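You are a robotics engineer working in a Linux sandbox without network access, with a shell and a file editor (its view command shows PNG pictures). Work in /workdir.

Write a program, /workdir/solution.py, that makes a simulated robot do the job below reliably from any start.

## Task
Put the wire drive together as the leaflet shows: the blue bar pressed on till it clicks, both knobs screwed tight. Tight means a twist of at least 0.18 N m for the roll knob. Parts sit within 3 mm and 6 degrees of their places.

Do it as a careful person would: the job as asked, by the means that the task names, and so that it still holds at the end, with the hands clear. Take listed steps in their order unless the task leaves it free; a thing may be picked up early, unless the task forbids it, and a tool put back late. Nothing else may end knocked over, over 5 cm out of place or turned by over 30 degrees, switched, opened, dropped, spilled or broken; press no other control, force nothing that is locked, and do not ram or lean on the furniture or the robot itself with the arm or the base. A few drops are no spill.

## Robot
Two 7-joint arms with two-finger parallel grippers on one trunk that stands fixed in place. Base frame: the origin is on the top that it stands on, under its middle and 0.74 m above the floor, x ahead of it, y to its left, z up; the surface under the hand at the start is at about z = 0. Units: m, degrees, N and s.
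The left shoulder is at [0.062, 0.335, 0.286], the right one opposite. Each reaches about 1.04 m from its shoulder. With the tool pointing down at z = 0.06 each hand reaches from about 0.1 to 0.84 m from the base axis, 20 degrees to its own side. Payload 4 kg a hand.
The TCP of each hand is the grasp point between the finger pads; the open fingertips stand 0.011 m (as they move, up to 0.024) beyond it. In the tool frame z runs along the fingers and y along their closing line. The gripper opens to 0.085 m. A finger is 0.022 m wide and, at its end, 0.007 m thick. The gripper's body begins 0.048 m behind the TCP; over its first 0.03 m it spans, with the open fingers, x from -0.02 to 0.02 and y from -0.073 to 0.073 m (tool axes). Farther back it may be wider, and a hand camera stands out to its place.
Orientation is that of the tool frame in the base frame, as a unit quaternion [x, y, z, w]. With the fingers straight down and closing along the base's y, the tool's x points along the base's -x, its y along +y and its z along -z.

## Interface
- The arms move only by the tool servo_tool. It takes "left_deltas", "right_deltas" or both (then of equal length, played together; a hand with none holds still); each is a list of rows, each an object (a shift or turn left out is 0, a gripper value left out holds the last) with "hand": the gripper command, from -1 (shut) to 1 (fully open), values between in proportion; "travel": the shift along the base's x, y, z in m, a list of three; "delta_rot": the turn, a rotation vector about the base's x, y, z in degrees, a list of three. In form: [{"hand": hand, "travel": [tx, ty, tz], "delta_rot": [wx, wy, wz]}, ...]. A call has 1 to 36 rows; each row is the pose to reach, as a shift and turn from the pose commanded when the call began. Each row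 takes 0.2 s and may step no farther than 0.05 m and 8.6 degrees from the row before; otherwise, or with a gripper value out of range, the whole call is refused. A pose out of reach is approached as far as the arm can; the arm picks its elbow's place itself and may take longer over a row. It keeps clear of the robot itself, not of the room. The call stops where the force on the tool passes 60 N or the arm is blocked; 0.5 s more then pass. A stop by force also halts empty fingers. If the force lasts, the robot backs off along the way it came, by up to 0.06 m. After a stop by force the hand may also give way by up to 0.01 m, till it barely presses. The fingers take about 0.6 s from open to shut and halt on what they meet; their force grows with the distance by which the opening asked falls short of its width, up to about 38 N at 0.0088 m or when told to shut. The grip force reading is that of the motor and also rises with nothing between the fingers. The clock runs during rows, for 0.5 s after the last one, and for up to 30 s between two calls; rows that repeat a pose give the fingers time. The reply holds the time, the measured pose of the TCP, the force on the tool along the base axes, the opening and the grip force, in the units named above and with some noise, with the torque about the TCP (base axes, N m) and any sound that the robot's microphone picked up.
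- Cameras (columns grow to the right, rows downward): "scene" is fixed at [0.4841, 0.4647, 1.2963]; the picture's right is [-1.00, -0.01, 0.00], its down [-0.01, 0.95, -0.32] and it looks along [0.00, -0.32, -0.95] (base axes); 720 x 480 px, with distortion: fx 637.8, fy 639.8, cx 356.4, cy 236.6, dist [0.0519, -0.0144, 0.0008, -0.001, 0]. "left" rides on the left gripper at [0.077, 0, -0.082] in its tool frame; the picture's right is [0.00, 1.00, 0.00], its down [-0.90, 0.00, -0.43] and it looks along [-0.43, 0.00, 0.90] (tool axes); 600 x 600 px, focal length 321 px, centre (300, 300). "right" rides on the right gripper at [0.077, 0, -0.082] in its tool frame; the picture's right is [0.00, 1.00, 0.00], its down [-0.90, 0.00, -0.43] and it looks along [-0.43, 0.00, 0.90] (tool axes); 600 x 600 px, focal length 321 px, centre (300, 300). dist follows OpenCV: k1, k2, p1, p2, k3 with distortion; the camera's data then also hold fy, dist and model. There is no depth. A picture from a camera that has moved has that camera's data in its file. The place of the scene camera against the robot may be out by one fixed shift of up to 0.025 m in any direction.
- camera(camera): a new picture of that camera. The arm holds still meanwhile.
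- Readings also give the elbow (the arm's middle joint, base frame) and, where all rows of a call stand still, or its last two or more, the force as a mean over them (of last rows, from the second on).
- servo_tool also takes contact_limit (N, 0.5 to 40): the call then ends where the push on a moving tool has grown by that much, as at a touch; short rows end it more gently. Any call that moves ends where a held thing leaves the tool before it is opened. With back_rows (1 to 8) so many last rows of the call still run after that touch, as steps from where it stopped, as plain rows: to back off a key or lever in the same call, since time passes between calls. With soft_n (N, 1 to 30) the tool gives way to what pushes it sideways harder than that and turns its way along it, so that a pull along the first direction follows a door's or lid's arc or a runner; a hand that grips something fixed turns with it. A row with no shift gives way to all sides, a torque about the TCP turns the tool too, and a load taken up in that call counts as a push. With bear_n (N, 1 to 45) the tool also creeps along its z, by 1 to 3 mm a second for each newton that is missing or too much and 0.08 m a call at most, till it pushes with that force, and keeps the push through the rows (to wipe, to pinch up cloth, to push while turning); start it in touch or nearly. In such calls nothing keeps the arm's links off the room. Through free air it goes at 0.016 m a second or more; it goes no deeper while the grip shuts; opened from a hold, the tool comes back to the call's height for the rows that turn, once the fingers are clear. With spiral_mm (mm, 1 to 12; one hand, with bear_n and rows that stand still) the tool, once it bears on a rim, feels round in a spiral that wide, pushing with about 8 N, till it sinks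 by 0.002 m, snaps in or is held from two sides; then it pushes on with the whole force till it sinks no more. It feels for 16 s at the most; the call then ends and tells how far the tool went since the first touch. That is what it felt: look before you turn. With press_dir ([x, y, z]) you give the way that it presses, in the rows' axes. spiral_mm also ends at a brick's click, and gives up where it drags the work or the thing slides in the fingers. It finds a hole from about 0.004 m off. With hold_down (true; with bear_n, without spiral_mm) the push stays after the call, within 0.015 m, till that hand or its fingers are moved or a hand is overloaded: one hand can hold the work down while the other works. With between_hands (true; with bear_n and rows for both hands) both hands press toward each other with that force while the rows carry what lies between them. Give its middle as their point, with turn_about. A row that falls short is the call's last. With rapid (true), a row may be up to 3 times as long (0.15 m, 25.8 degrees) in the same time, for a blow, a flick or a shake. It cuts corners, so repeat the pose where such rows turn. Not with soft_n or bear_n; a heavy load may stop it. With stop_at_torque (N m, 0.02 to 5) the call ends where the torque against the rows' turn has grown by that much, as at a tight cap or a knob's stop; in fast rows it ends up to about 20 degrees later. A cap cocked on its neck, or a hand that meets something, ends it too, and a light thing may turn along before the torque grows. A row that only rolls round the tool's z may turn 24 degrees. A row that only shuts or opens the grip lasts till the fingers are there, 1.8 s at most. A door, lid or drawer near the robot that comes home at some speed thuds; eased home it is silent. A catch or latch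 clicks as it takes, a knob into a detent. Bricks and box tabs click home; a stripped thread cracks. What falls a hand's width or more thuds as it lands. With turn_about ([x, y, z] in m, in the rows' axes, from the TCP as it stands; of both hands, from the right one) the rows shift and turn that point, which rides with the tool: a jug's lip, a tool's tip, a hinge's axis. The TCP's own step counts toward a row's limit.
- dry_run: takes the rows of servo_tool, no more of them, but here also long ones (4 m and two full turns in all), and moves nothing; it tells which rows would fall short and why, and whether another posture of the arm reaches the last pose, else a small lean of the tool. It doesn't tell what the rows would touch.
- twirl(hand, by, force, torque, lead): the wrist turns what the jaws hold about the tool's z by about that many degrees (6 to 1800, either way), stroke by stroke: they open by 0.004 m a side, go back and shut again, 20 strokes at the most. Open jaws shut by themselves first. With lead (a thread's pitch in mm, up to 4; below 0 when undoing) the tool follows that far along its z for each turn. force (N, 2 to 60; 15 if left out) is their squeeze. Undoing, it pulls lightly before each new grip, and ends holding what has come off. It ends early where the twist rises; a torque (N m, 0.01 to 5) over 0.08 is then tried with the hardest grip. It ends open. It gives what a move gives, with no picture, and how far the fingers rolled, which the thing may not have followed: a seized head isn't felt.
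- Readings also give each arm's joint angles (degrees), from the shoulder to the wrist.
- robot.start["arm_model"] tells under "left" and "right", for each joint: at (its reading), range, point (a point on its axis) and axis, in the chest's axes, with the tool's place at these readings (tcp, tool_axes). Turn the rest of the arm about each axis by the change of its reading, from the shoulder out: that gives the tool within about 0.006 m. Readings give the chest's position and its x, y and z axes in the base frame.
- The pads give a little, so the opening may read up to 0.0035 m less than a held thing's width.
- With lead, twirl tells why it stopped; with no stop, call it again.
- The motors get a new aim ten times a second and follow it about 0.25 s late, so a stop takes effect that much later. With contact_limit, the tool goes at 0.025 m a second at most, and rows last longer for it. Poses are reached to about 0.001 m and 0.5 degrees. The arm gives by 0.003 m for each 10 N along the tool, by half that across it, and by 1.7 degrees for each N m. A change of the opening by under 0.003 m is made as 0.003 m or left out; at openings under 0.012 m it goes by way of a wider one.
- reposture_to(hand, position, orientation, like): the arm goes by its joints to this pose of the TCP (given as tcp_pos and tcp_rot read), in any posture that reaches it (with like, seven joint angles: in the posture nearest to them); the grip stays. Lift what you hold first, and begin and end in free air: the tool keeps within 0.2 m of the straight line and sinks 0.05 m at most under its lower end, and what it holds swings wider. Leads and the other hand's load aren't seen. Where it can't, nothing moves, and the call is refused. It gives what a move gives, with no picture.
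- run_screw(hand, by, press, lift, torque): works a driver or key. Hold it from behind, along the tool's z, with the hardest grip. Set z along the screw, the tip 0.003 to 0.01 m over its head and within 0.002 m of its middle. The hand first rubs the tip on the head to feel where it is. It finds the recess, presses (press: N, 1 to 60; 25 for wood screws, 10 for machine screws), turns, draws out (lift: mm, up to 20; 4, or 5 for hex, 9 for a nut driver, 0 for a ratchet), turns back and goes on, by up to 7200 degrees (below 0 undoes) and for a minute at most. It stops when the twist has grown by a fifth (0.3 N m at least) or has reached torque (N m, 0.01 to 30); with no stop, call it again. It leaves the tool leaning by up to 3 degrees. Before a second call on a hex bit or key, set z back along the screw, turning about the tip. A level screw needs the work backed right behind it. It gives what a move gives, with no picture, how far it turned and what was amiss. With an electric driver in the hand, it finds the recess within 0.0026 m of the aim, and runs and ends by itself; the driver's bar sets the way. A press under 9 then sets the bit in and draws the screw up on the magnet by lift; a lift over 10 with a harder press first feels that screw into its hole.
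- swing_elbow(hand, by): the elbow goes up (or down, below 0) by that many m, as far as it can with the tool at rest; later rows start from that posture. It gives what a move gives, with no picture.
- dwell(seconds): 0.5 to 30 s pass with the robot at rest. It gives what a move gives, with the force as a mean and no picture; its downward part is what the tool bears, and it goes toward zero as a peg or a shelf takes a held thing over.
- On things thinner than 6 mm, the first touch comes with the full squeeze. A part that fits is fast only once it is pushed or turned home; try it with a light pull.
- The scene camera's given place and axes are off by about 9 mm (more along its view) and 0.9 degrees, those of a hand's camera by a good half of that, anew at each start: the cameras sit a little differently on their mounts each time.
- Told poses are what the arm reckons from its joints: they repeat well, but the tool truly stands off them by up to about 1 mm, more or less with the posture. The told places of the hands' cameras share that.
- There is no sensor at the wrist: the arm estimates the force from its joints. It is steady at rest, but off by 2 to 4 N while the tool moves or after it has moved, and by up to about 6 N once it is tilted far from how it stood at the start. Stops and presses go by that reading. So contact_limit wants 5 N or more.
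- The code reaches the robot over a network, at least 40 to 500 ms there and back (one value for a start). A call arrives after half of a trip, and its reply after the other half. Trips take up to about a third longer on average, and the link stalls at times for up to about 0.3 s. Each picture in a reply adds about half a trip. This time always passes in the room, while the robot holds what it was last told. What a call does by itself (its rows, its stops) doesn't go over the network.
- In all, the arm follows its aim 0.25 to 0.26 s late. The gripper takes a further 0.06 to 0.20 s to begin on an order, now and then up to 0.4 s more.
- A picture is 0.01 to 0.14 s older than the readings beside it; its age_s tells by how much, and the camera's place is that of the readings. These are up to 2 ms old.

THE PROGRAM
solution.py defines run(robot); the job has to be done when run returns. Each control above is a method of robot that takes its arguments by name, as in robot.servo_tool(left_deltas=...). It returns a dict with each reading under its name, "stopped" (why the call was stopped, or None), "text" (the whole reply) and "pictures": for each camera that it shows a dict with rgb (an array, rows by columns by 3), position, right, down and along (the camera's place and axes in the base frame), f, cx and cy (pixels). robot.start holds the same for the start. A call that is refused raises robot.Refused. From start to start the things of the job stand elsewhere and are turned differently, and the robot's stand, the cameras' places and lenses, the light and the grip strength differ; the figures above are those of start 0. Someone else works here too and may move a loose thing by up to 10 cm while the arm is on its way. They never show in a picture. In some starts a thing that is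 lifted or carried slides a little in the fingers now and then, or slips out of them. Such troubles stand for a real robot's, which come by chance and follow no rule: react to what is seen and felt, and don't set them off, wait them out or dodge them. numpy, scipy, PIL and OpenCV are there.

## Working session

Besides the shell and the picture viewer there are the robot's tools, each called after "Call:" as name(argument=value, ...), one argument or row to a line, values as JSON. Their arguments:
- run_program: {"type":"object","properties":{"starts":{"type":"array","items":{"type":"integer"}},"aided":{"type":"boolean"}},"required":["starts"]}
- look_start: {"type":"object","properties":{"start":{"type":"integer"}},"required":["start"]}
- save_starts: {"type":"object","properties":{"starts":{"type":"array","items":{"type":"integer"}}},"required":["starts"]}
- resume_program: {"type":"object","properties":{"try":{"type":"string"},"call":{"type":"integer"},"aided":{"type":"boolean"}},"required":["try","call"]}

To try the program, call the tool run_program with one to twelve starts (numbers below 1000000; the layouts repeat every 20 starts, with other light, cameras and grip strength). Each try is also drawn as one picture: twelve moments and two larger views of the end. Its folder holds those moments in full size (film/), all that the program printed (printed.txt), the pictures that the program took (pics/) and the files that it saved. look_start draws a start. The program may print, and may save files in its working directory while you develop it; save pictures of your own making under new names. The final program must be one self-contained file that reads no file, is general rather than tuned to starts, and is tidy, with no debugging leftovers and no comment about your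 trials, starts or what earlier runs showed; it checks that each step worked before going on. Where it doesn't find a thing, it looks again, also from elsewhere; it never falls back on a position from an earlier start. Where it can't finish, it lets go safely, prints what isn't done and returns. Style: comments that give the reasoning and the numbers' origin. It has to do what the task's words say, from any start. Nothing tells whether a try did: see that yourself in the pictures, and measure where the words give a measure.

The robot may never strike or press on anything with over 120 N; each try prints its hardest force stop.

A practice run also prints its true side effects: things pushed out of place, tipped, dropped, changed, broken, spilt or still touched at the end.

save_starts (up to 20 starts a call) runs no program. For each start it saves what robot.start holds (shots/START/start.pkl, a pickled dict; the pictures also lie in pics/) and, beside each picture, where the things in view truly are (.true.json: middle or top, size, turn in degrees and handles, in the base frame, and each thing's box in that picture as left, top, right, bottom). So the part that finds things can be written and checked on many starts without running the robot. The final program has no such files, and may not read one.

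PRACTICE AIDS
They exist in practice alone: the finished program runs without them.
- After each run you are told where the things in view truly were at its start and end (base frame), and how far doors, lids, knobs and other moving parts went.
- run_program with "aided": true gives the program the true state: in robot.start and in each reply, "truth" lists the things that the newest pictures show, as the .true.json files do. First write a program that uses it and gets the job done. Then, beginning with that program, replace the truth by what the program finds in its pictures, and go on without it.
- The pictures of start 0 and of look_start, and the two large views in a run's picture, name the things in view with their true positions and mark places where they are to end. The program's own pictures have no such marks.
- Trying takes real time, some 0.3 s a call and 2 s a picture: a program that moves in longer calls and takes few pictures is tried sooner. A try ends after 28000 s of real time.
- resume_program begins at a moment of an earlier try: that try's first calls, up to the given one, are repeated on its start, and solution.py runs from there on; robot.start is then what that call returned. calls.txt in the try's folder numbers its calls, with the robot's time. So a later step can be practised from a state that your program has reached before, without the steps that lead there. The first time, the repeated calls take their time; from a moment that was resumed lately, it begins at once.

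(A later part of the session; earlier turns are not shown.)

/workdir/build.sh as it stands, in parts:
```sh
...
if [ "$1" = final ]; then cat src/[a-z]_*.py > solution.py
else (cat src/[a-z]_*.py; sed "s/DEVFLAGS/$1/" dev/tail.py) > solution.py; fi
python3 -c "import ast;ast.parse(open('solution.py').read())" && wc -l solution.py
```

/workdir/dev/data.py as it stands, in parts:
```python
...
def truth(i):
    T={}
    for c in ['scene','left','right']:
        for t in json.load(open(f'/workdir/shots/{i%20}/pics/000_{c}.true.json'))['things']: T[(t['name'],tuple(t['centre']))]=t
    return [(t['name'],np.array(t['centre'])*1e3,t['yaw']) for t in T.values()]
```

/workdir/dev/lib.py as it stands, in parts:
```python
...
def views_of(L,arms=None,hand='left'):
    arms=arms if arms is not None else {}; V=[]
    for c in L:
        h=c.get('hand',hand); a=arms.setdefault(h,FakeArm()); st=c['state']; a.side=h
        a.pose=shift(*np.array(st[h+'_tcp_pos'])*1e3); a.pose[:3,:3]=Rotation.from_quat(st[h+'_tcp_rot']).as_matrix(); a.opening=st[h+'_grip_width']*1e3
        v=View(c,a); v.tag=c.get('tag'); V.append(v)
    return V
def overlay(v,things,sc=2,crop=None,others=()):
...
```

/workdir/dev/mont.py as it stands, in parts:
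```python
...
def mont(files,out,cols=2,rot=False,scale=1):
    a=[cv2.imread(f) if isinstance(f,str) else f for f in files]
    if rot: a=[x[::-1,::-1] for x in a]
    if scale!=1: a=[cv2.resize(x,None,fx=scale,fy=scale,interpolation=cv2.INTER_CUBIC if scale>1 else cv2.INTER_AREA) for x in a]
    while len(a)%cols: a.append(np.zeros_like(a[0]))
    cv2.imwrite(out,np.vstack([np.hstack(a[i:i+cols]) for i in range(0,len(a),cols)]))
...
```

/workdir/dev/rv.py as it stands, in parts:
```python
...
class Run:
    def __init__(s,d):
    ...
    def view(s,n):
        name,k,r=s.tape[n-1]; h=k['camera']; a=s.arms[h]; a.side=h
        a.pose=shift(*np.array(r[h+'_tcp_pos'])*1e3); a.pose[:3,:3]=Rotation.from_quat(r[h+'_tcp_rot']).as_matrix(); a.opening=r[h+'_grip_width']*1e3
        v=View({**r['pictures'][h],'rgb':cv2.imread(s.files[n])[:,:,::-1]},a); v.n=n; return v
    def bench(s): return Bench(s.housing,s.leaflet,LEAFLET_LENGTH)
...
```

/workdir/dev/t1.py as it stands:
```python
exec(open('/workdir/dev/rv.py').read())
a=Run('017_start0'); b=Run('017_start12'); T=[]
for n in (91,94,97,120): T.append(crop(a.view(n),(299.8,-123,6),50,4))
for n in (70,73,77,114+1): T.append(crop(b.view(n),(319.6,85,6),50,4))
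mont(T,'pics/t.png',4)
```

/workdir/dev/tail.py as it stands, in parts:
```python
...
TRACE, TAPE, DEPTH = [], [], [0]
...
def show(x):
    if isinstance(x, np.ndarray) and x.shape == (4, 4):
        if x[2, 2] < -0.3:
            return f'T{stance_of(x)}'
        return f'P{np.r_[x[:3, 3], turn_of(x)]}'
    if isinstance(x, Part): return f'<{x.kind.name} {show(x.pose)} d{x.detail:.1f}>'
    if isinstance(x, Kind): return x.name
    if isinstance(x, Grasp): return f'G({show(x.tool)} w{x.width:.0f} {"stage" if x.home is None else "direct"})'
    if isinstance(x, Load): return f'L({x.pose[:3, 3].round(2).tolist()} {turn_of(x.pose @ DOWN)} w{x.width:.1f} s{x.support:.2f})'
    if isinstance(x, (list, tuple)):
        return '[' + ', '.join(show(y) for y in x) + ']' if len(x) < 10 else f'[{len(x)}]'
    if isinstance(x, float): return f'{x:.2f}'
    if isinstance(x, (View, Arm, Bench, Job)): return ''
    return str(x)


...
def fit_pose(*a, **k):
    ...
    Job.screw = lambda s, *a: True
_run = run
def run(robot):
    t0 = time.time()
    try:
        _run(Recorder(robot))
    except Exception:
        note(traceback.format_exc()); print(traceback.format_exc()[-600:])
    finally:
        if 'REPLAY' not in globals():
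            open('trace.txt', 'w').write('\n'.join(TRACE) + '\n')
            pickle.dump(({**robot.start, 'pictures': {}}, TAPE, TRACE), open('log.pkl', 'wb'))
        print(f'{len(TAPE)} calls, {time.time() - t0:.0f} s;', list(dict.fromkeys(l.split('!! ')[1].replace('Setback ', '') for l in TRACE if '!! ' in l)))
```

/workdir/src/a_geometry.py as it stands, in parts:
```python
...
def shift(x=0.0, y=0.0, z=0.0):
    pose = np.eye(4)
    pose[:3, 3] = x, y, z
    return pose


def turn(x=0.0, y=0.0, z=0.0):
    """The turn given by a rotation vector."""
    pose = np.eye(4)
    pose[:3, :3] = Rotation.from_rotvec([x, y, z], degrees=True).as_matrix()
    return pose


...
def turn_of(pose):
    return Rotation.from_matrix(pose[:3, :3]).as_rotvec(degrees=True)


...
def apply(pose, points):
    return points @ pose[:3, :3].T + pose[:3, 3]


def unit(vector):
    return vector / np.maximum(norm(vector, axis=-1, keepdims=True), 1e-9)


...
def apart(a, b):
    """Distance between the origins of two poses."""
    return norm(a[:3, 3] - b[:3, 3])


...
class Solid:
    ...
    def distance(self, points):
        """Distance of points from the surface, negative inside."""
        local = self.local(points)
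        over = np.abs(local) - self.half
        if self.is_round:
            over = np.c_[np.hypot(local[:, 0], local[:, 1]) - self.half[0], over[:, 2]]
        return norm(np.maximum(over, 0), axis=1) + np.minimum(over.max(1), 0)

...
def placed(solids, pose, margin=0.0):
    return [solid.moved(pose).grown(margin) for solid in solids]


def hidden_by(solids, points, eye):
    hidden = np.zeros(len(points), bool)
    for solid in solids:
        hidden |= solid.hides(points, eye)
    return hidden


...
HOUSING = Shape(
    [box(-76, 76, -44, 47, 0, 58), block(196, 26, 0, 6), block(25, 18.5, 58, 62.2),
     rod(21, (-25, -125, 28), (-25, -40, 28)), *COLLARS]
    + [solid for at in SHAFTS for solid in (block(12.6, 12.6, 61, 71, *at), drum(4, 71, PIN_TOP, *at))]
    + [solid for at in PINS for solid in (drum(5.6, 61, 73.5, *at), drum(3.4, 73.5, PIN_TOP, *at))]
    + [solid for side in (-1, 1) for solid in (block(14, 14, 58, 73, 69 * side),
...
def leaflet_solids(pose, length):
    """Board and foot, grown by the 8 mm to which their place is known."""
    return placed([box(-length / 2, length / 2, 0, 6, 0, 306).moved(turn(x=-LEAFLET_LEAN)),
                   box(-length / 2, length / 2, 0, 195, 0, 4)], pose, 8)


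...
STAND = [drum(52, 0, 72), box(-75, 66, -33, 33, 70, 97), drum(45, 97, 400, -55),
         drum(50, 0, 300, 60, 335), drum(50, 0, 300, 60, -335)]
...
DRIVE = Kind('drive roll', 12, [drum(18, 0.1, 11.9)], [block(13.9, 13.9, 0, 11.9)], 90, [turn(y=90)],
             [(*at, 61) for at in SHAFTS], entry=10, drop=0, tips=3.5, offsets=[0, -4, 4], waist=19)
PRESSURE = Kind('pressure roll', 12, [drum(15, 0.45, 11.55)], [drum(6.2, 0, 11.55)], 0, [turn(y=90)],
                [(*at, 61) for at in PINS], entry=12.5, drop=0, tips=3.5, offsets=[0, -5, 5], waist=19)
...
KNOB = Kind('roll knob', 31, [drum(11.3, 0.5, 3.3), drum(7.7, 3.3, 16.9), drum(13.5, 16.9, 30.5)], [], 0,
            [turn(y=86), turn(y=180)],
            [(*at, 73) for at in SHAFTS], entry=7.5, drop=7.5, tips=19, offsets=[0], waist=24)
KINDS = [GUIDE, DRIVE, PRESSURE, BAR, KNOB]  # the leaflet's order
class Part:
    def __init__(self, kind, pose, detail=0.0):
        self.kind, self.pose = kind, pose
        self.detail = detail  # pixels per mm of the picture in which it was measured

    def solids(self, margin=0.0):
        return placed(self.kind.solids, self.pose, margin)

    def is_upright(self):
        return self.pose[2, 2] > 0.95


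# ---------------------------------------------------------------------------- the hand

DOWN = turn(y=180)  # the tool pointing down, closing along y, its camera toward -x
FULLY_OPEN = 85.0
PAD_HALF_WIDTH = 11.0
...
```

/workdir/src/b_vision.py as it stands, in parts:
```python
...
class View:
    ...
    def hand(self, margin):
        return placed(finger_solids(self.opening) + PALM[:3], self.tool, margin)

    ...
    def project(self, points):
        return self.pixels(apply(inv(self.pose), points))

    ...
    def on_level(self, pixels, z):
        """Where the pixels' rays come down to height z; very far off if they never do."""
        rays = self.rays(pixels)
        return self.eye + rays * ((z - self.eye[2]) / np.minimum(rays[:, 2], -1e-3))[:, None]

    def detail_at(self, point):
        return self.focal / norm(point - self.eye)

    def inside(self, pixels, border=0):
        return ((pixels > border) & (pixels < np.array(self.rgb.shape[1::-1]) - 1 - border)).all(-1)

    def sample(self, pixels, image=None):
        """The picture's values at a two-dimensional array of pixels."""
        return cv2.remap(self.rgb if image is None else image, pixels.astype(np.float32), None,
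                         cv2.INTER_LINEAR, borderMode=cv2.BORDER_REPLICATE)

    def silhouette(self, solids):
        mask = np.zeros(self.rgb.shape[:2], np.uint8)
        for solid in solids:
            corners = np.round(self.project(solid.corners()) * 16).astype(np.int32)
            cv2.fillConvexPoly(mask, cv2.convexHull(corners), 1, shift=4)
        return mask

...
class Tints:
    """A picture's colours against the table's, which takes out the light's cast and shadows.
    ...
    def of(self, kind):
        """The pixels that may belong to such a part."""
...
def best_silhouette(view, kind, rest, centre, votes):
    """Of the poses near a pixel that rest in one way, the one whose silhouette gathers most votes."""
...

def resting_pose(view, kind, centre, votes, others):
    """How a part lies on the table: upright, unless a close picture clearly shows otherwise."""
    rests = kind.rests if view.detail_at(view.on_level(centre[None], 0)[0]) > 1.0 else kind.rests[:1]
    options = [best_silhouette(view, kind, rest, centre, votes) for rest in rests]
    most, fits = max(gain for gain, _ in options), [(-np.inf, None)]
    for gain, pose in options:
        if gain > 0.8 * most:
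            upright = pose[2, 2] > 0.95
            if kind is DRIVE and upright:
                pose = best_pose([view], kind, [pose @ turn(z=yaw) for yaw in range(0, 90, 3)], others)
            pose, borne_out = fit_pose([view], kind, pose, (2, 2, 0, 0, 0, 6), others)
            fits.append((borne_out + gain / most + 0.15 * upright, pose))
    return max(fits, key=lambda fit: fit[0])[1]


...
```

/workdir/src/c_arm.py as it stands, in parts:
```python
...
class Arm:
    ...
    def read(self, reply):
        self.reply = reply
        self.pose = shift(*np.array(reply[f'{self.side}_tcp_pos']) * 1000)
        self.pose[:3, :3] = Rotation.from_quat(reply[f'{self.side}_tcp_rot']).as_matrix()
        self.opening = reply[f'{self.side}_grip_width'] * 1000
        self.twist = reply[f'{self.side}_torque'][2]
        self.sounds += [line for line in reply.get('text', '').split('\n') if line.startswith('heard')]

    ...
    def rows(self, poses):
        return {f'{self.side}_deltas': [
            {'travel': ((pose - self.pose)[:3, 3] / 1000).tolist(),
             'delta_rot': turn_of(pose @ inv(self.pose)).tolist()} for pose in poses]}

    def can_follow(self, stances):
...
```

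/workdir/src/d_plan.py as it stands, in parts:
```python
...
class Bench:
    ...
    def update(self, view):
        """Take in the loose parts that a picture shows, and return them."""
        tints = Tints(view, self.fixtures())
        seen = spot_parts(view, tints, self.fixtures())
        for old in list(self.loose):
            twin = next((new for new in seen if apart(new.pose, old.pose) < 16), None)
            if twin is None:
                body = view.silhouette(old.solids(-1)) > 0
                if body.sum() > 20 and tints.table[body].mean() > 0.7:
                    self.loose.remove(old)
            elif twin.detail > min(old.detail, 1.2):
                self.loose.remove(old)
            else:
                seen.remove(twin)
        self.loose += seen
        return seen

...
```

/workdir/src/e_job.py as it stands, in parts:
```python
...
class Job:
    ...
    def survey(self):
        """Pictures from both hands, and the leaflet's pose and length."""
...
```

View /workdir/pics/t.png

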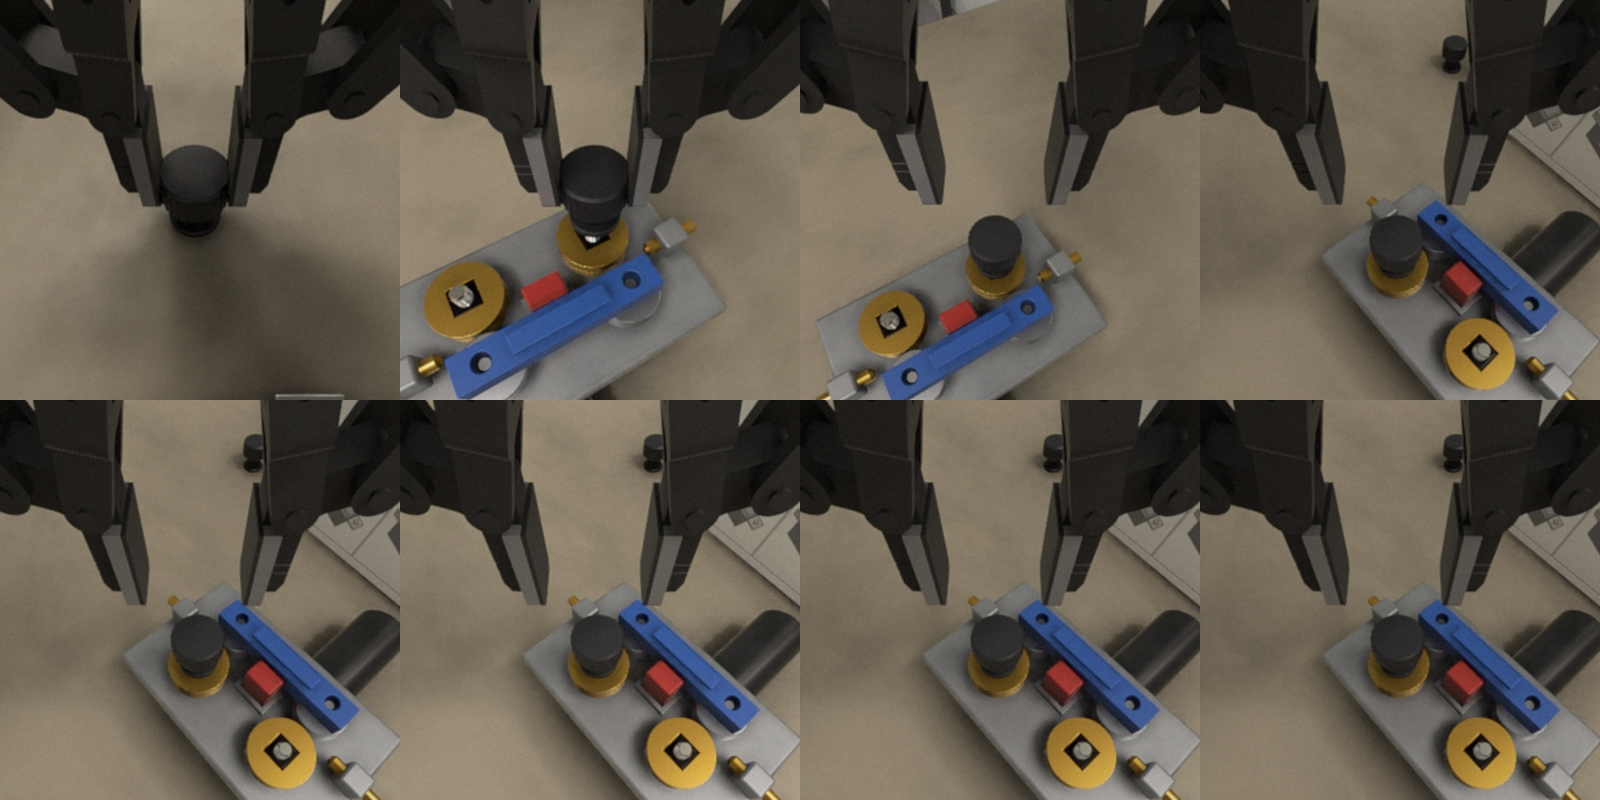

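```bash
cd /workdir && python3 - <<'EOF'
s=open('dev/rv.py').read()
s=s.replace("a=s.arms[h]; a.side=h\n","a=s.arms[h]; a.side=h; pic=r['pictures'][h]\n        r=next(t[2] for t in s.tape[n-1::-1] if h+'_tcp_pos' in t[2])\n").replace("{**r['pictures'][h],","{**pic,")
open('dev/rv.py','w').write(s)
EOF
python3 dev/t1.py
```

```text
(no output)
```

View /workdir/pics/t.png

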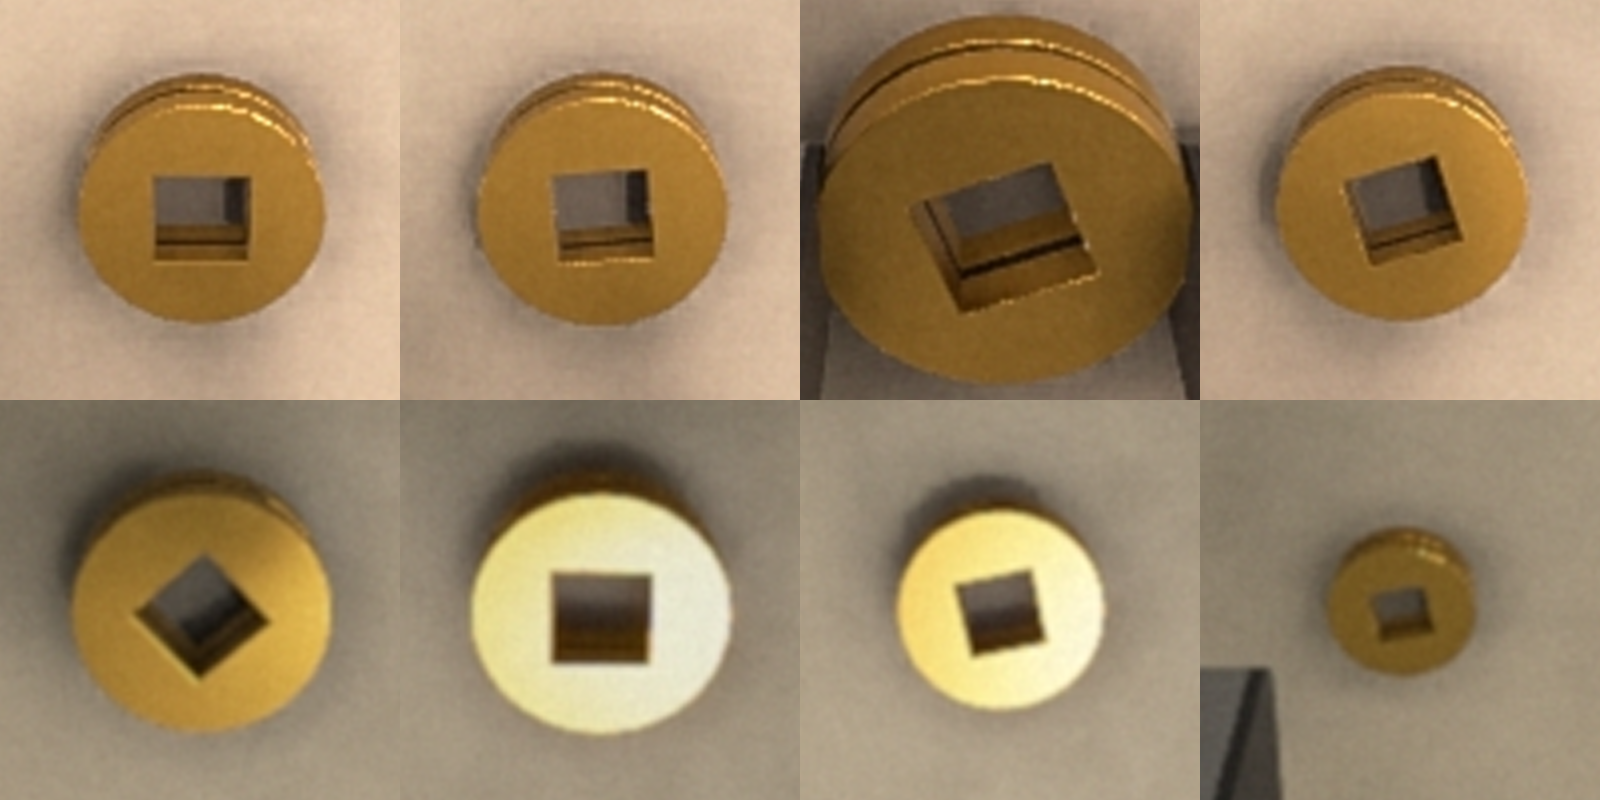

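```bash
cd /workdir && cat > dev/tr.sh <<'EOF'
#!/bin/bash
# tr.sh run from to [width]
sed 's/left joints allow.*//; s/right joints allow.*//; s/; the commanded pose is now.*//; s/  */ /g; s/\[ /[/g; s/-0\. /0 /g; s/\. / /g' /workdir/runs/$1/trace.txt | awk -v a=${2:-0} -v b=${3:-9999} '$1>=a && $1<=b' | grep -v " pic$" | grep -v "^ *[0-9]* grip-> " | cut -c1-${4:-170}
EOF
chmod +x dev/tr.sh; dev/tr.sh 017_start0 139 280 150 | grep -v "follow-> True" | head -90
```

```text
139 fit P[266.5 135.6 6.7 0 0 81.3] moved [-0.21, -0.87, 0.7] [0 0 7.9] s1.00
139 -> None L([3.09, 0.27, 25.06] [1.5 15.1 12.3] w36.4 s1.00) 
139 set_down 
139 resting_place-> T[300.3 -128.5 31 15.1 0.5 92.3]  
145 update-> [<keeper bar P[380.9 -32.2 7.8 0 0 80.2] d1.3>, <drive roll P[299.6 -124.5 6 0 0 45.5] d1.6>] 
145 find drive roll 
145 -> <drive roll P[299.6 -124.5 6 0 0 45.5] d1.6> 
145 approach <drive roll P[299.6 -124.5 6 0 0 45.5] d1.6> 
145 grasp-> G(T[296.7 -121.6 27.1 0 0 135.5] w36 direct)  
148 update-> [<keeper bar P[379.5 -40.7 7.8 0 0 80.3] d1.5>, <drive roll P[299.6 -124.3 6 0 0 58.2] d1.7>] 
148 grasp-> G(T[296.2 -122.2 27.1 0 0 148.2] w36 direct)  
148 -> [<drive roll P[299.6 -124.3 6 0 0 58.2] d1.7>, G(T[296.2 -122.2 27.1 0 0 148.2] w36 direct)] 
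148 take <drive roll P[299.6 -124.3 6 0 0 58.2] d1.7> G(T[296.2 -122.2 27.1 0 0 148.2] w36 direct) 
151 fit P[299.9 -125.1 6.8 0 0 58.7] moved [0.17, -0.9, 0.84] [0 0 0.5] s0.78
151 -> None L([4.55, 0.68, 19.96] [0.2 0 89.4] w36.4 s0.78) 
151 insert P[563.3 17.6 67 0 0 -0.3] T[563.3 21.6 88.1 0 0 89.7] 
153 measure_load 
154 fit P[563.4 17 98.2 -0.5 -0.5 0.1] moved [0.31, -0.43, 0.07] [-0.6 0.1 0 ] s0.82
154 -> None L([4.98, 0.37, 19.88] [0.6 0.5 89.4] w36.4 s0.78) 
156 follow-> False t322 T[564.7 21.8 98.6 0.8 0.2 89 ] q7 56 w36.4 F[-1.3, 0.9, 0.4] Tz-0.04 
157 measure_load 
158 fit P[562.3 18.1 98.7 -0.3 0.2 -0.4] moved [-0.21, -0.1, 0.03] [-0.3 0.2 0 ] s0.77
158 -> None L([5.08, 0.58, 19.85] [0.7 0.8 89.4] w36.4 s0.78) 
160 follow-> False t329 T[564.8 22 98.8 1.2 0.1 89 ] q7 55 w36.4 F[-1.1, 0.9, 0.4] Tz0.04 
161 bear-> None t346 T[567.1 22.4 97.8 1.4 -0.2 89.8] q7 54 w36.4 F[-1.8, 3.9, 6.6] Tz-0.02 
162 measure_load 
163 fit P[562.2 16 95 0.4 0.3 -1.3] moved [0.32, 0.42, 0.32] [0.4 0.2 0.1] s0.83
163 -> None L([4.65, 0.27, 19.54] [0.3 0.7 89.3] w36.4 s0.78) 
165 follow-> False t353 T[563.5 21.3 98.1 0.2 -0.4 88.9] q7 55 w36.4 F[0.3, 1.7, 0.7] Tz0.16 
166 bear-> None t370 T[564.4 22 96.4 -0.1 0.1 86.8] q7 57 w36.0 F[-8.5, -1.6, 8.2] Tz-0.08 
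167 follow-> False t372 T[567.3 26.6 112 1.1 -0.6 89.8] q7 54 w36.0 F[0.0, 1.7, -2.5] Tz-0.03 
167 !! Setback the drive roll does not go into its place
167 recover drive roll P[563.3 17.6 67 0 0 -0.3] 
168 set_down 
168 resting_place-> T[300.2 -120.6 25.6 0.6 -0.2 89.3]  
171 follow-> False t382 T[300.6 -121.2 28.5 0.7 -0.1 89.4] q7 22 w36.0 F[-0.3, 0.7, 2.3] Tz0.12 
174 update-> [<drive roll P[300 -124.9 6 0 0 17.5] d1.7>] 
174 find drive roll 
174 -> <drive roll P[300 -124.9 6 0 0 17.5] d1.7> 
174 approach <drive roll P[300 -124.9 6 0 0 17.5] d1.7> 
174 grasp-> G(T[298.8 -121.1 27.1 0 0 107.5] w36 direct)  
177 update-> [<keeper bar P[379.5 -40.8 7.8 0 0 80.2] d1.4>, <drive roll P[300.3 -125 6 0 0 17.3] d1.7>] 
177 grasp-> G(T[299.1 -121.2 27.1 0 0 107.3] w36 direct)  
177 -> [<drive roll P[300.3 -125 6 0 0 17.3] d1.7>, G(T[299.1 -121.2 27.1 0 0 107.3] w36 direct)] 
177 take <drive roll P[300.3 -125 6 0 0 17.3] d1.7> G(T[299.1 -121.2 27.1 0 0 107.3] w36 direct) 
180 fit P[299.9 -125.3 6.9 0 0 16.7] moved [-0.34, -0.29, 0.85] [0 0 -0.6] s0.99
180 -> None L([3.82, 0.41, 20.43] [0.2 0.2 90.7] w36.0 s0.99) 
180 insert P[563.3 17.6 67 0 0 -0.3] T[563.3 21.6 88.1 0 0 89.7] 
182 measure_load 
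183 fit P[563.6 17.1 98.5 1 -0.1 0 ] moved [-0.09, -0.4, 0.21] [0.9 0.1 0.2] s0.92
183 -> None L([4.22, 0.51, 20.21] [-0.5 -0.5 90.5] w36.0 s0.99) 
188 fit P[563.9 17.5 67.7 -0.1 0.6 -0.1] moved [0.59, -0.08, 0.17] [-0.1 0.6 0.1] s0.95
188 height_over-> 0.67  
188 install drive roll P[495.3 17.9 67 0 0 -0.3] 
188 find drive roll 
188 look_at [500 0 0.] 200 
191 update-> [] 
191 -> [] 
191 look_at [700 0 0.] 200 
194 update-> [<drive roll P[497.5 70 6 0 0 66.2] d1.0>] 
194 -> [<drive roll P[497.5 70 6 0 0 66.2] d1.0>] 
194 -> <drive roll P[497.5 70 6 0 0 66.2] d1.0> 
194 approach <drive roll P[497.5 70 6 0 0 66.2] d1.0> 
194 grasp-> G(T[497.8 74 27.1 0 0 86.2] w36 direct)  
198 update-> [<keeper bar P[380.8 -26.9 7.8 0 0 80.2] d1.5>, <pressure roll P[391.8 42.7 6 0 0 9.3] d1.5>] 
198 !! Setback the drive roll is not where it was
198 recover drive roll P[495.3 17.9 67 0 0 -0.3] 
199 look_at [497.6 74.4 0 ] 150 
202 update-> [<keeper bar P[379.3 -37.1 7.8 0 0 80.3] d1.2>, <drive roll P[497.8 69.2 6 0 0 49.2] d1.3>, <pressure roll P[391.9 42.7 6 0 0 10.8] d1.2>
202 -> [<keeper bar P[379.3 -37.1 7.8 0 0 80.3] d1.2>, <drive roll P[497.8 69.2 6 0 0 49.2] d1.3>, <pressure roll P[391.9 42.7 6 0 0 10.8] d1.2>] 
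202 find drive roll 
202 -> <drive roll P[497.8 69.2 6 0 0 49.2] d1.3> 
202 approach <drive roll P[497.8 69.2 6 0 0 49.2] d1.3> 
202 resting_place-> T[300.9 -120.1 31.6 0 0 80 ]  
202 grasp-> G(T[497.9 74.2 31.6 0 0 89.2] w36 stage)  
205 update-> [<keeper bar P[380.6 -27.8 7.8 0 0 80.1] d1.5>, <pressure roll P[391.8 43.1 6 0 0 9.1] d1.5>] 
205 !! Setback the drive roll is not where it was
205 recover drive roll P[495.3 17.9 67 0 0 -0.3] 
206 look_at [498 74.4 0 ] 150 
209 update-> [<keeper bar P[379.1 -36.8 7.8 0 0 80.3] d1.2>, <drive roll P[497.5 69.2 6 0 0 48.6] d1.3>, <pressure roll P[391.6 42.7 6 0 0 10.5] d1.2>
209 -> [<keeper bar P[379.1 -36.8 7.8 0 0 80.3] d1.2>, <drive roll P[497.5 69.2 6 0 0 48.6] d1.3>, <pressure roll P[391.6 42.7 6 0 0 10.5] d1.2>] 
209 find drive roll 
209 -> <drive roll P[497.5 69.2 6 0 0 48.6] d1.3> 
209 approach <drive roll P[497.5 69.2 6 0 0 48.6] d1.3> 
209 resting_place-> T[300.9 -120.1 31.6 0 0 80 ]  
209 grasp-> G(T[497.6 74.2 31.6 0 0 88.6] w36 stage)  
212 update-> [<keeper bar P[380.5 -29 7.8 0 0 80.1] d1.5>, <pressure roll P[391.8 42.7 6 0 0 9.7] d1.5>] 
212 !! Setback the drive roll is not where it was
212 recover drive roll P[495.3 17.9 67 0 0 -0.3] 
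213 look_at [497.8 74.5 0 ] 150 
```

```bash
cd /workdir && ls dev; cat dev/data.py; ls runs/013_start3 runs/013_start3/pics | head -40; ls runs/01[0-2]*/pics | wc -l; for f in dev/t_spot*.py; do echo "== $f"; cat $f; done | head -60
```

```text
ba0.py
data.py
fit0.py
head0.py
head1.py
head2.py
kin.py
lib.py
mont.py
rv.py
t1.py
t_bar.py
t_base.py
t_cal.py
t_col.py
t_dim.py
t_dim2.py
t_hand.py
t_k.py
t_leaf.py
t_leaf2.py
t_leaf3.py
t_ov.py
t_palm.py
t_plan.py
t_plan2.py
t_plan3.py
t_spot.py
t_survey.py
tail.py
tr.sh
import pickle,json,glob,numpy as np
np.set_printoptions(precision=1,suppress=True,linewidth=200)
def survey(i): return pickle.load(open(f'/workdir/runs/0{13+i//10}_start{i}/log.pkl','rb'))
def truth(i):
    T={}
    for c in ['scene','left','right']:
        for t in json.load(open(f'/workdir/shots/{i%20}/pics/000_{c}.true.json'))['things']: T[(t['name'],tuple(t['centre']))]=t
    return [(t['name'],np.array(t['centre'])*1e3,t['yaw']) for t in T.values()]
runs/013_start3:
calls.txt
film
film.png
log.pkl
pics
printed.txt
solution.py

runs/013_start3/pics:
000_left.json
000_left.png
000_right.json
000_right.png
000_scene.json
000_scene.png
003_left.json
003_left.png
004_right.json
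004_right.png
007_left.json
007_left.png
008_right.json
008_right.png
010_left.json
010_left.png
011_right.json
011_right.png
53
== dev/t_spot.py
exec(open('/workdir/dev/lib.py').read())
S=pickle.load(open('/tmp/survey.pkl','rb')); tiles=[]
for i in map(int,sys.argv[1:]) if len(sys.argv)>1 else range(20):
    V=[v for v in views_of(survey(i)) if (v.arm.side=='right')==(i in(4,5))]; lp,ll,H=S[i]; T=[t for t in truth(i) if t[0]!='leaflet']
    fix=placed(leaflet_solids(ll),lp,8)+placed(HOUSING.solids,H,4)+STAND; hit=np.zeros(len(T),int); fp=[]; t0=time.time()
    for v in V:
        P=spot_parts(v,Tints(v,fix),fix)
        for p in P:
            m=[k for k,t in enumerate(T) if t[0]==p.kind.name and norm(t[1][:2]-p.pose[:2,3])<20]
            if m: hit[m[0]]+=1
            else: fp.append((p.kind.name,p.pose[:2,3])); tiles.append(overlay(v,[(p.kind,p.pose)],3,(p.pose[:3,3],240)))
    print(i,hit,[ (t[0],t[1][:2]) for t,h in zip(T,hit) if not h],'FP',fp,round(time.time()-t0,1))
if tiles: mont(tiles,'pics/t.png',6)
```

```bash
cd /workdir && python3 - <<'EOF'
import re
def sub(path, old, new):
    s=open(path).read(); assert s.count(old)==1,(path,old,s.count(old)); open(path,'w').write(s.replace(old,new))
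s=open('src/b_vision.py').read()
i=s.index('def resting_pose(')
s=s[:i]+'''def squared_up(view, kind, pose):
    """The pose, a drive roll's being turned to fit its square hole.

    Seen from straight above, all level edges in that hole run along its sides.
    """
    if kind is not DRIVE or abs(pose[2, 2]) < 0.7:
        return pose
    xs, ys = np.meshgrid(*[np.arange(-13, 13.1, 0.5)] * 2)
    top = view.sample(view.project(apply(pose, np.stack([xs, ys, np.full_like(xs, kind.height / 2)], -1))))
    slopes = cv2.Sobel(top, -1, 1, 0, ksize=5) + 1j * cv2.Sobel(top, -1, 0, 1, ksize=5)
    slopes = slopes[np.hypot(xs, ys) < 12]
    return pose @ turn(z=np.angle((np.abs(slopes) * np.exp(4j * np.angle(slopes))).sum(), deg=True) / 4)


def in_sight(view, part, others):
    """The share of a part that lies inside the picture with nothing before it."""
    points = apply(part.pose, part.kind.corners)
    return np.mean(view.inside(view.project(points), 4) & ~hidden_by(others + view.hand(1), points, view.eye))


def resting_part(view, kind, centre, votes, others):
    """A part as it lies on the table: upright, unless a close picture clearly shows otherwise."""
    detail = view.detail_at(view.on_level(centre[None], kind.height / 2)[0])
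    options = [best_silhouette(view, kind, rest, centre, votes)
               for rest in (kind.rests if detail > 1.0 else kind.rests[:1])]
    most, fits = max(gain for gain, _ in options), [(-np.inf, None)]
    for gain, pose in options:
        if gain > 0.8 * most:
            pose, borne_out = fit_pose([view], kind, squared_up(view, kind, pose), (2, 2, 0, 0, 0, 6), others)
            part = Part(kind, pose)
            shown = in_sight(view, part, others)
            part.trust = borne_out * min(detail, 1.5) * shown ** 2
            part.dbg = (borne_out, detail, shown)
            if shown > (0.4 if part.is_upright() else 0.7):
                fits.append((borne_out + gain / most + 0.15 * part.is_upright(), part))
    return max(fits, key=lambda fit: fit[0])[1]


def spot_parts(view, tints, fixtures):
    """The loose parts that a picture shows on the table; of two readings of one, the better."""
    readings = []
    for kind in KINDS:
        mask = cv2.morphologyEx(tints.of(kind).astype(np.uint8), cv2.MORPH_OPEN, np.ones((2, 2)))
        for contour in cv2.findContours(mask, cv2.RETR_EXTERNAL, cv2.CHAIN_APPROX_NONE)[0]:
            blob = cv2.drawContours(np.zeros_like(mask), [contour], 0, 1, cv2.FILLED) > 0
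            for _ in range(2):  # two of a kind may touch
                part = part_in_blob(view, tints, kind, blob, fixtures)
                if part is None:
                    break
                blob &= view.silhouette(part.solids(1.5)) == 0
                readings.append(part)
    parts = []
    for part in sorted(readings, key=lambda part: -part.trust):
        if not any(part.overlaps(other) for other in parts):
            parts.append(part)
    return parts


def part_in_blob(view, tints, kind, blob, others):
    """The part whose silhouette fills a blob and has table round it, or None."""
    if blob.sum() < 25:
        return None
    centre = np.argwhere(blob).mean(0)[::-1]
    detail = view.detail_at(view.on_level(centre[None], kind.height / 2)[0])
    footprint = np.prod(np.ptp(kind.corners, axis=0)[:2]) * detail ** 2
    if detail < 0.4 or not 0.25 * footprint < blob.sum() < 6 * footprint:
        return None
    against = tints.table & ~blob
    part = resting_part(view, kind, centre, blob.astype(np.float32) - against, others)
    if part is None:
        return None
    body = (view.silhouette(part.solids()) > 0) & tints.free
    ring = (view.silhouette(part.solids(9)) > view.silhouette(part.solids(3))) & tints.free
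    filled, empty = (body & blob).sum(), (body & against).sum()
    if filled <= 0.4 * body.sum() or empty > 0.35 * filled or (ring & against).sum() <= 0.6 * ring.sum():
        return None
    darker = np.median(tints.light[body & blob]) - np.median(tints.light[ring & against])
    part.dbg += (filled/body.sum(), empty/filled, (ring & against).sum()/ring.sum(), darker, np.mean(tints.blue[body & blob] < -0.2))
    if kind in (KNOB, PRESSURE) and (darker < -0.42) != (kind is KNOB):
        return None
    return part
'''
open('src/b_vision.py','w').write(s)
sub('src/a_geometry.py','''    def __init__(self, kind, pose, detail=0.0):
        self.kind, self.pose = kind, pose
        self.detail = detail  # pixels per mm of the picture in which it was measured
''','''    def __init__(self, kind, pose):
        self.kind, self.pose = kind, pose
        self.trust = 0.0  # up to 1.5 for a close picture that shows all its edges
''')
sub('src/a_geometry.py','''    def is_upright(self):
        return self.pose[2, 2] > 0.95
''','''    def is_upright(self):
        return self.pose[2, 2] > 0.95

    def overlaps(self, other):
        """Whether the two lie so much in one place that they must be one thing."""
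        points = apply(other.pose, other.kind.skin)
        return apart(self.pose, other.pose) < 12 or min(solid.distance(points).min() for solid in self.solids()) < -3
''')
sub('src/d_plan.py','''            twin = next((new for new in seen if apart(new.pose, old.pose) < 16), None)''','''            twin = next((new for new in seen if new.overlaps(old)), None)''')
sub('src/d_plan.py','''            elif twin.detail > min(old.detail, 1.2):''','''            elif twin.trust > 0.7 * old.trust:''')
sub('src/c_arm.py','''        return {f'{self.side}_deltas': [
            {'travel': ((pose - self.pose)[:3, 3] / 1000).tolist(),
             'delta_rot': turn_of(pose @ inv(self.pose)).tolist()} for pose in poses]}
''','''        rows, before = [], np.zeros(3)
        for pose in poses:
            # Past half a turn the rotation vector has to grow on, not flip over.
            short = turn_of(pose @ inv(self.pose))
            before = min(short, short - 360 * unit(short), key=lambda way: norm(way - before))
            rows.append({'travel': ((pose - self.pose)[:3, 3] / 1000).tolist(), 'delta_rot': before.tolist()})
        return {f'{self.side}_deltas': rows}
''')
sub('dev/tail.py',"d{x.detail:.1f}>","d{x.trust:.1f}>")
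sub('dev/tail.py',"pickle.dump(({**robot.start, 'pictures': {}}, TAPE, TRACE)","pickle.dump(({**robot.start, 'pictures': {}}, TAPE, TRACE, *([(JOB[0].arm.mount, JOB[0].bench.housing, JOB[0].bench.leaflet)] if JOB and JOB[0].bench else []))")
sub('dev/tail.py',"_run = run\n","JOB = []\n_do = Job.do\nJob.do = lambda s: (JOB.append(s), _do(s))[1]\n_run = run\n")
EOF
cat > dev/t_spot.py <<'EOF'
exec(open('/workdir/dev/rv.py').read())
np.set_printoptions(precision=2)
S=pickle.load(open('/tmp/survey.pkl','rb')); tiles=[]; R=[]
for i in map(int,sys.argv[1:]) if len(sys.argv)>1 else range(20):
    V=[v for v in views_of(survey(i)) if (v.arm.side=='right')==(i in(4,5))]; lp,ll,H=S[i]; T=[t for t in truth(i) if t[0]!='leaflet']
    fix=leaflet_solids(lp@shift(10),ll)+placed(HOUSING.solids,H,4)+STAND; hit=np.zeros(len(T),int); fp=[]; t0=time.time()
    for v in V:
        P=spot_parts(v,Tints(v,fix),fix)
        for p in P:
            m=[k for k,t in enumerate(T) if t[0]==p.kind.name and norm(t[1][:2]-p.pose[:2,3])<20]
            R.append((p.kind.name,bool(m),*p.dbg))
            if m: hit[m[0]]+=1
            else: fp.append((p.kind.name,p.pose[:2,3].round(),np.array(p.dbg))); tiles.append(overlay(v,[(p.kind,p.pose)],3,(p.pose[:3,3],240)))
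    print(i,hit,'FP',fp,round(time.time()-t0,1))
if tiles: mont(tiles,'pics/t.png',6)
for k in KINDS:
    A=np.array([r[2:] for r in R if r[0]==k.name and r[1]]); print(k.name,len(A)); print(np.percentile(A,[0,5,50,100],axis=0))
EOF
python3 dev/t_spot.py
```

```text
0 [2 3 1 3 2 1 1 3] FP [('roll knob', array([900., -21.]), array([ 0.23,  0.5 ,  0.95,  0.81,  0.11,  0.61, -0.91,  0.  ])), ('roll knob', array([1045.,  -58.]), array([ 0.14,  0.44,  1.  ,  0.82,  0.11,  0.64, -1.  ,  0.  ])), ('roll knob', array([994., -37.]), array([ 0.11,  0.46,  1.  ,  0.55,  0.25,  0.62, -0.99,  0.  ])), ('roll knob', array([746., -22.]), array([ 0.24,  0.51,  0.92,  0.63,  0.28,  0.86, -0.92,  0.  ])), ('roll knob', array([800., -22.]), array([ 0.11,  0.5 ,  0.95,  0.61,  0.35,  0.76, -0.94,  0.  ]))] 2.7
1 [1 2 2 3 3 3 3 1] FP [] 2.2
2 [3 3 2 2 3 0 1 1] FP [] 2.4
3 [3 2 3 3 3 2 2 2] FP [] 2.3
4 [2 3 3 1 2 0 2 3] FP [] 1.9
5 [2 1 2 1 2 1 3 2] FP [] 1.8
6 [3 3 2 3 2 1 3 3] FP [('pressure roll', array([1010.,  392.]), array([0.24, 0.45, 1.  , 0.73, 0.17, 0.91, 0.11, 0.  ])), ('pressure roll', array([ 848., -102.]), array([ 0.15,  0.5 ,  0.58,  0.62,  0.09,  0.99, -0.04,  0.  ])), ('pressure roll', array([ 712., -106.]), array([0.12, 0.5 , 0.58, 0.69, 0.09, 0.91, 0.07, 0.  ])), ('roll knob', array([ 624., -169.]), array([ 0.23,  0.46,  0.58,  0.44,  0.22,  0.86, -0.62,  0.  ]))] 2.7
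7 [3 3 1 2 3 1 1 2] FP [] 1.9
8 [3 2 2 1 1 1 2 2] FP [] 2.1
9 [3 1 3 0 3 1 2 1] FP [('roll knob', array([580., 373.]), array([ 0.08,  0.53,  0.65,  0.65,  0.26,  0.96, -0.48,  0.  ]))] 2.2
10 [3 2 3 3 3 3 1 2] FP [] 2.1
11 [3 1 1 2 3 2 3 3] FP [('roll knob', array([919., -71.]), array([ 0.2 ,  0.42,  0.96,  0.63,  0.24,  0.74, -0.99,  0.  ])), ('roll knob', array([829., -91.]), array([ 0.24,  0.41,  1.  ,  0.75,  0.13,  0.62, -1.04,  0.  ]))] 2.4
12 [2 2 2 3 3 2 2 2] FP [('pressure roll', array([1012.,  405.]), array([0.14, 0.44, 0.67, 0.72, 0.1 , 0.99, 0.08, 0.  ]))] 2.2
13 [3 3 2 1 3 3 3 2] FP [('pressure roll', array([ 305., -171.]), array([0.92, 0.55, 1.  , 0.78, 0.24, 1.  , 0.33, 0.  ]))] 2.1
14 [3 3 2 2 3 3 3 2] FP [('pressure roll', array([1004.,  393.]), array([0.28, 0.45, 0.79, 0.8 , 0.09, 0.91, 0.06, 0.  ]))] 2.2
15 [1 1 3 2 1 0 1 2] FP [('pressure roll', array([815., -58.]), array([ 0.42,  0.53,  1.  ,  0.84,  0.09,  0.67, -0.05,  0.  ])), ('roll knob', array([814., -36.]), array([ 0.27,  0.54,  1.  ,  0.74,  0.12,  0.61, -1.02,  0.  ])), ('drive roll', array([721., 107.]), array([ 1.  ,  0.54,  1.  ,  0.85,  0.01,  1.  , -0.14,  0.99])), ('pressure roll', array([683.,  -0.]), array([0.98, 0.54, 1.  , 0.7 , 0.32, 0.97, 0.24, 0.  ])), ('pressure roll', array([675., -58.]), array([0.42, 0.52, 1.  , 0.83, 0.11, 0.66, 0.1 , 0.  ])), ('drive roll', array([718., 107.]), array([ 0.99,  0.47,  1.  ,  0.81,  0.03,  1.  , -0.21,  0.95]))] 2.9
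16 [3 0 3 3 2 0 2 2] FP [] 2.3
17 [3 3 3 1 2 1 3 2] FP [] 2.3
18 [3 2 3 2 1 1 1 2] FP [] 2.4
19 [3 2 2 2 2 0 1 2] FP [] 2.2
wire guide 47
[[ 0.6   0.43  0.5   0.49  0.01  0.77 -0.77  0.79]
 [ 0.87  0.46  0.88  0.55  0.03  0.99 -0.7   0.83]
 [ 0.97  0.57  1.    0.65  0.09  1.   -0.47  0.9 ]
 [ 1.    0.68  1.    0.74  0.18  1.   -0.25  0.98]]
drive roll 97
[[ 0.71  0.43  0.67  0.43  0.    0.92 -0.38  0.74]
 [ 0.91  0.45  0.93  0.82  0.    1.   -0.35  0.9 ]
 [ 0.99  0.61  1.    0.89  0.    1.   -0.19  0.96]
 [ 1.    0.69  1.    0.99  0.16  1.    0.25  1.  ]]
pressure roll 82
[[ 0.46  0.44  0.42  0.67  0.01  0.96 -0.06  0.  ]
 [ 0.87  0.52  0.73  0.7   0.05  1.   -0.05  0.  ]
 [ 0.97  0.61  1.    0.77  0.21  1.    0.1   0.  ]
 [ 1.    0.69  1.    0.94  0.34  1.    0.41  0.  ]]
keeper bar 41
[[ 0.63  0.54  0.5   0.63  0.    1.   -0.48  0.  ]
 [ 0.72  0.57  0.75  0.69  0.    1.   -0.41  0.  ]
 [ 0.87  0.64  1.    0.76  0.    1.   -0.31  0.  ]
 [ 0.99  0.69  1.    0.91  0.14  1.   -0.09  0.  ]]
roll knob 66
[[ 0.71  0.45  0.4   0.68  0.08  0.93 -1.18  0.  ]
 [ 0.8   0.49  0.59  0.68  0.16  1.   -0.88  0.  ]
 [ 0.91  0.61  1.    0.73  0.27  1.   -0.76  0.  ]
 [ 1.    0.7   1.    0.86  0.35  1.   -0.44  0.  ]]
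```

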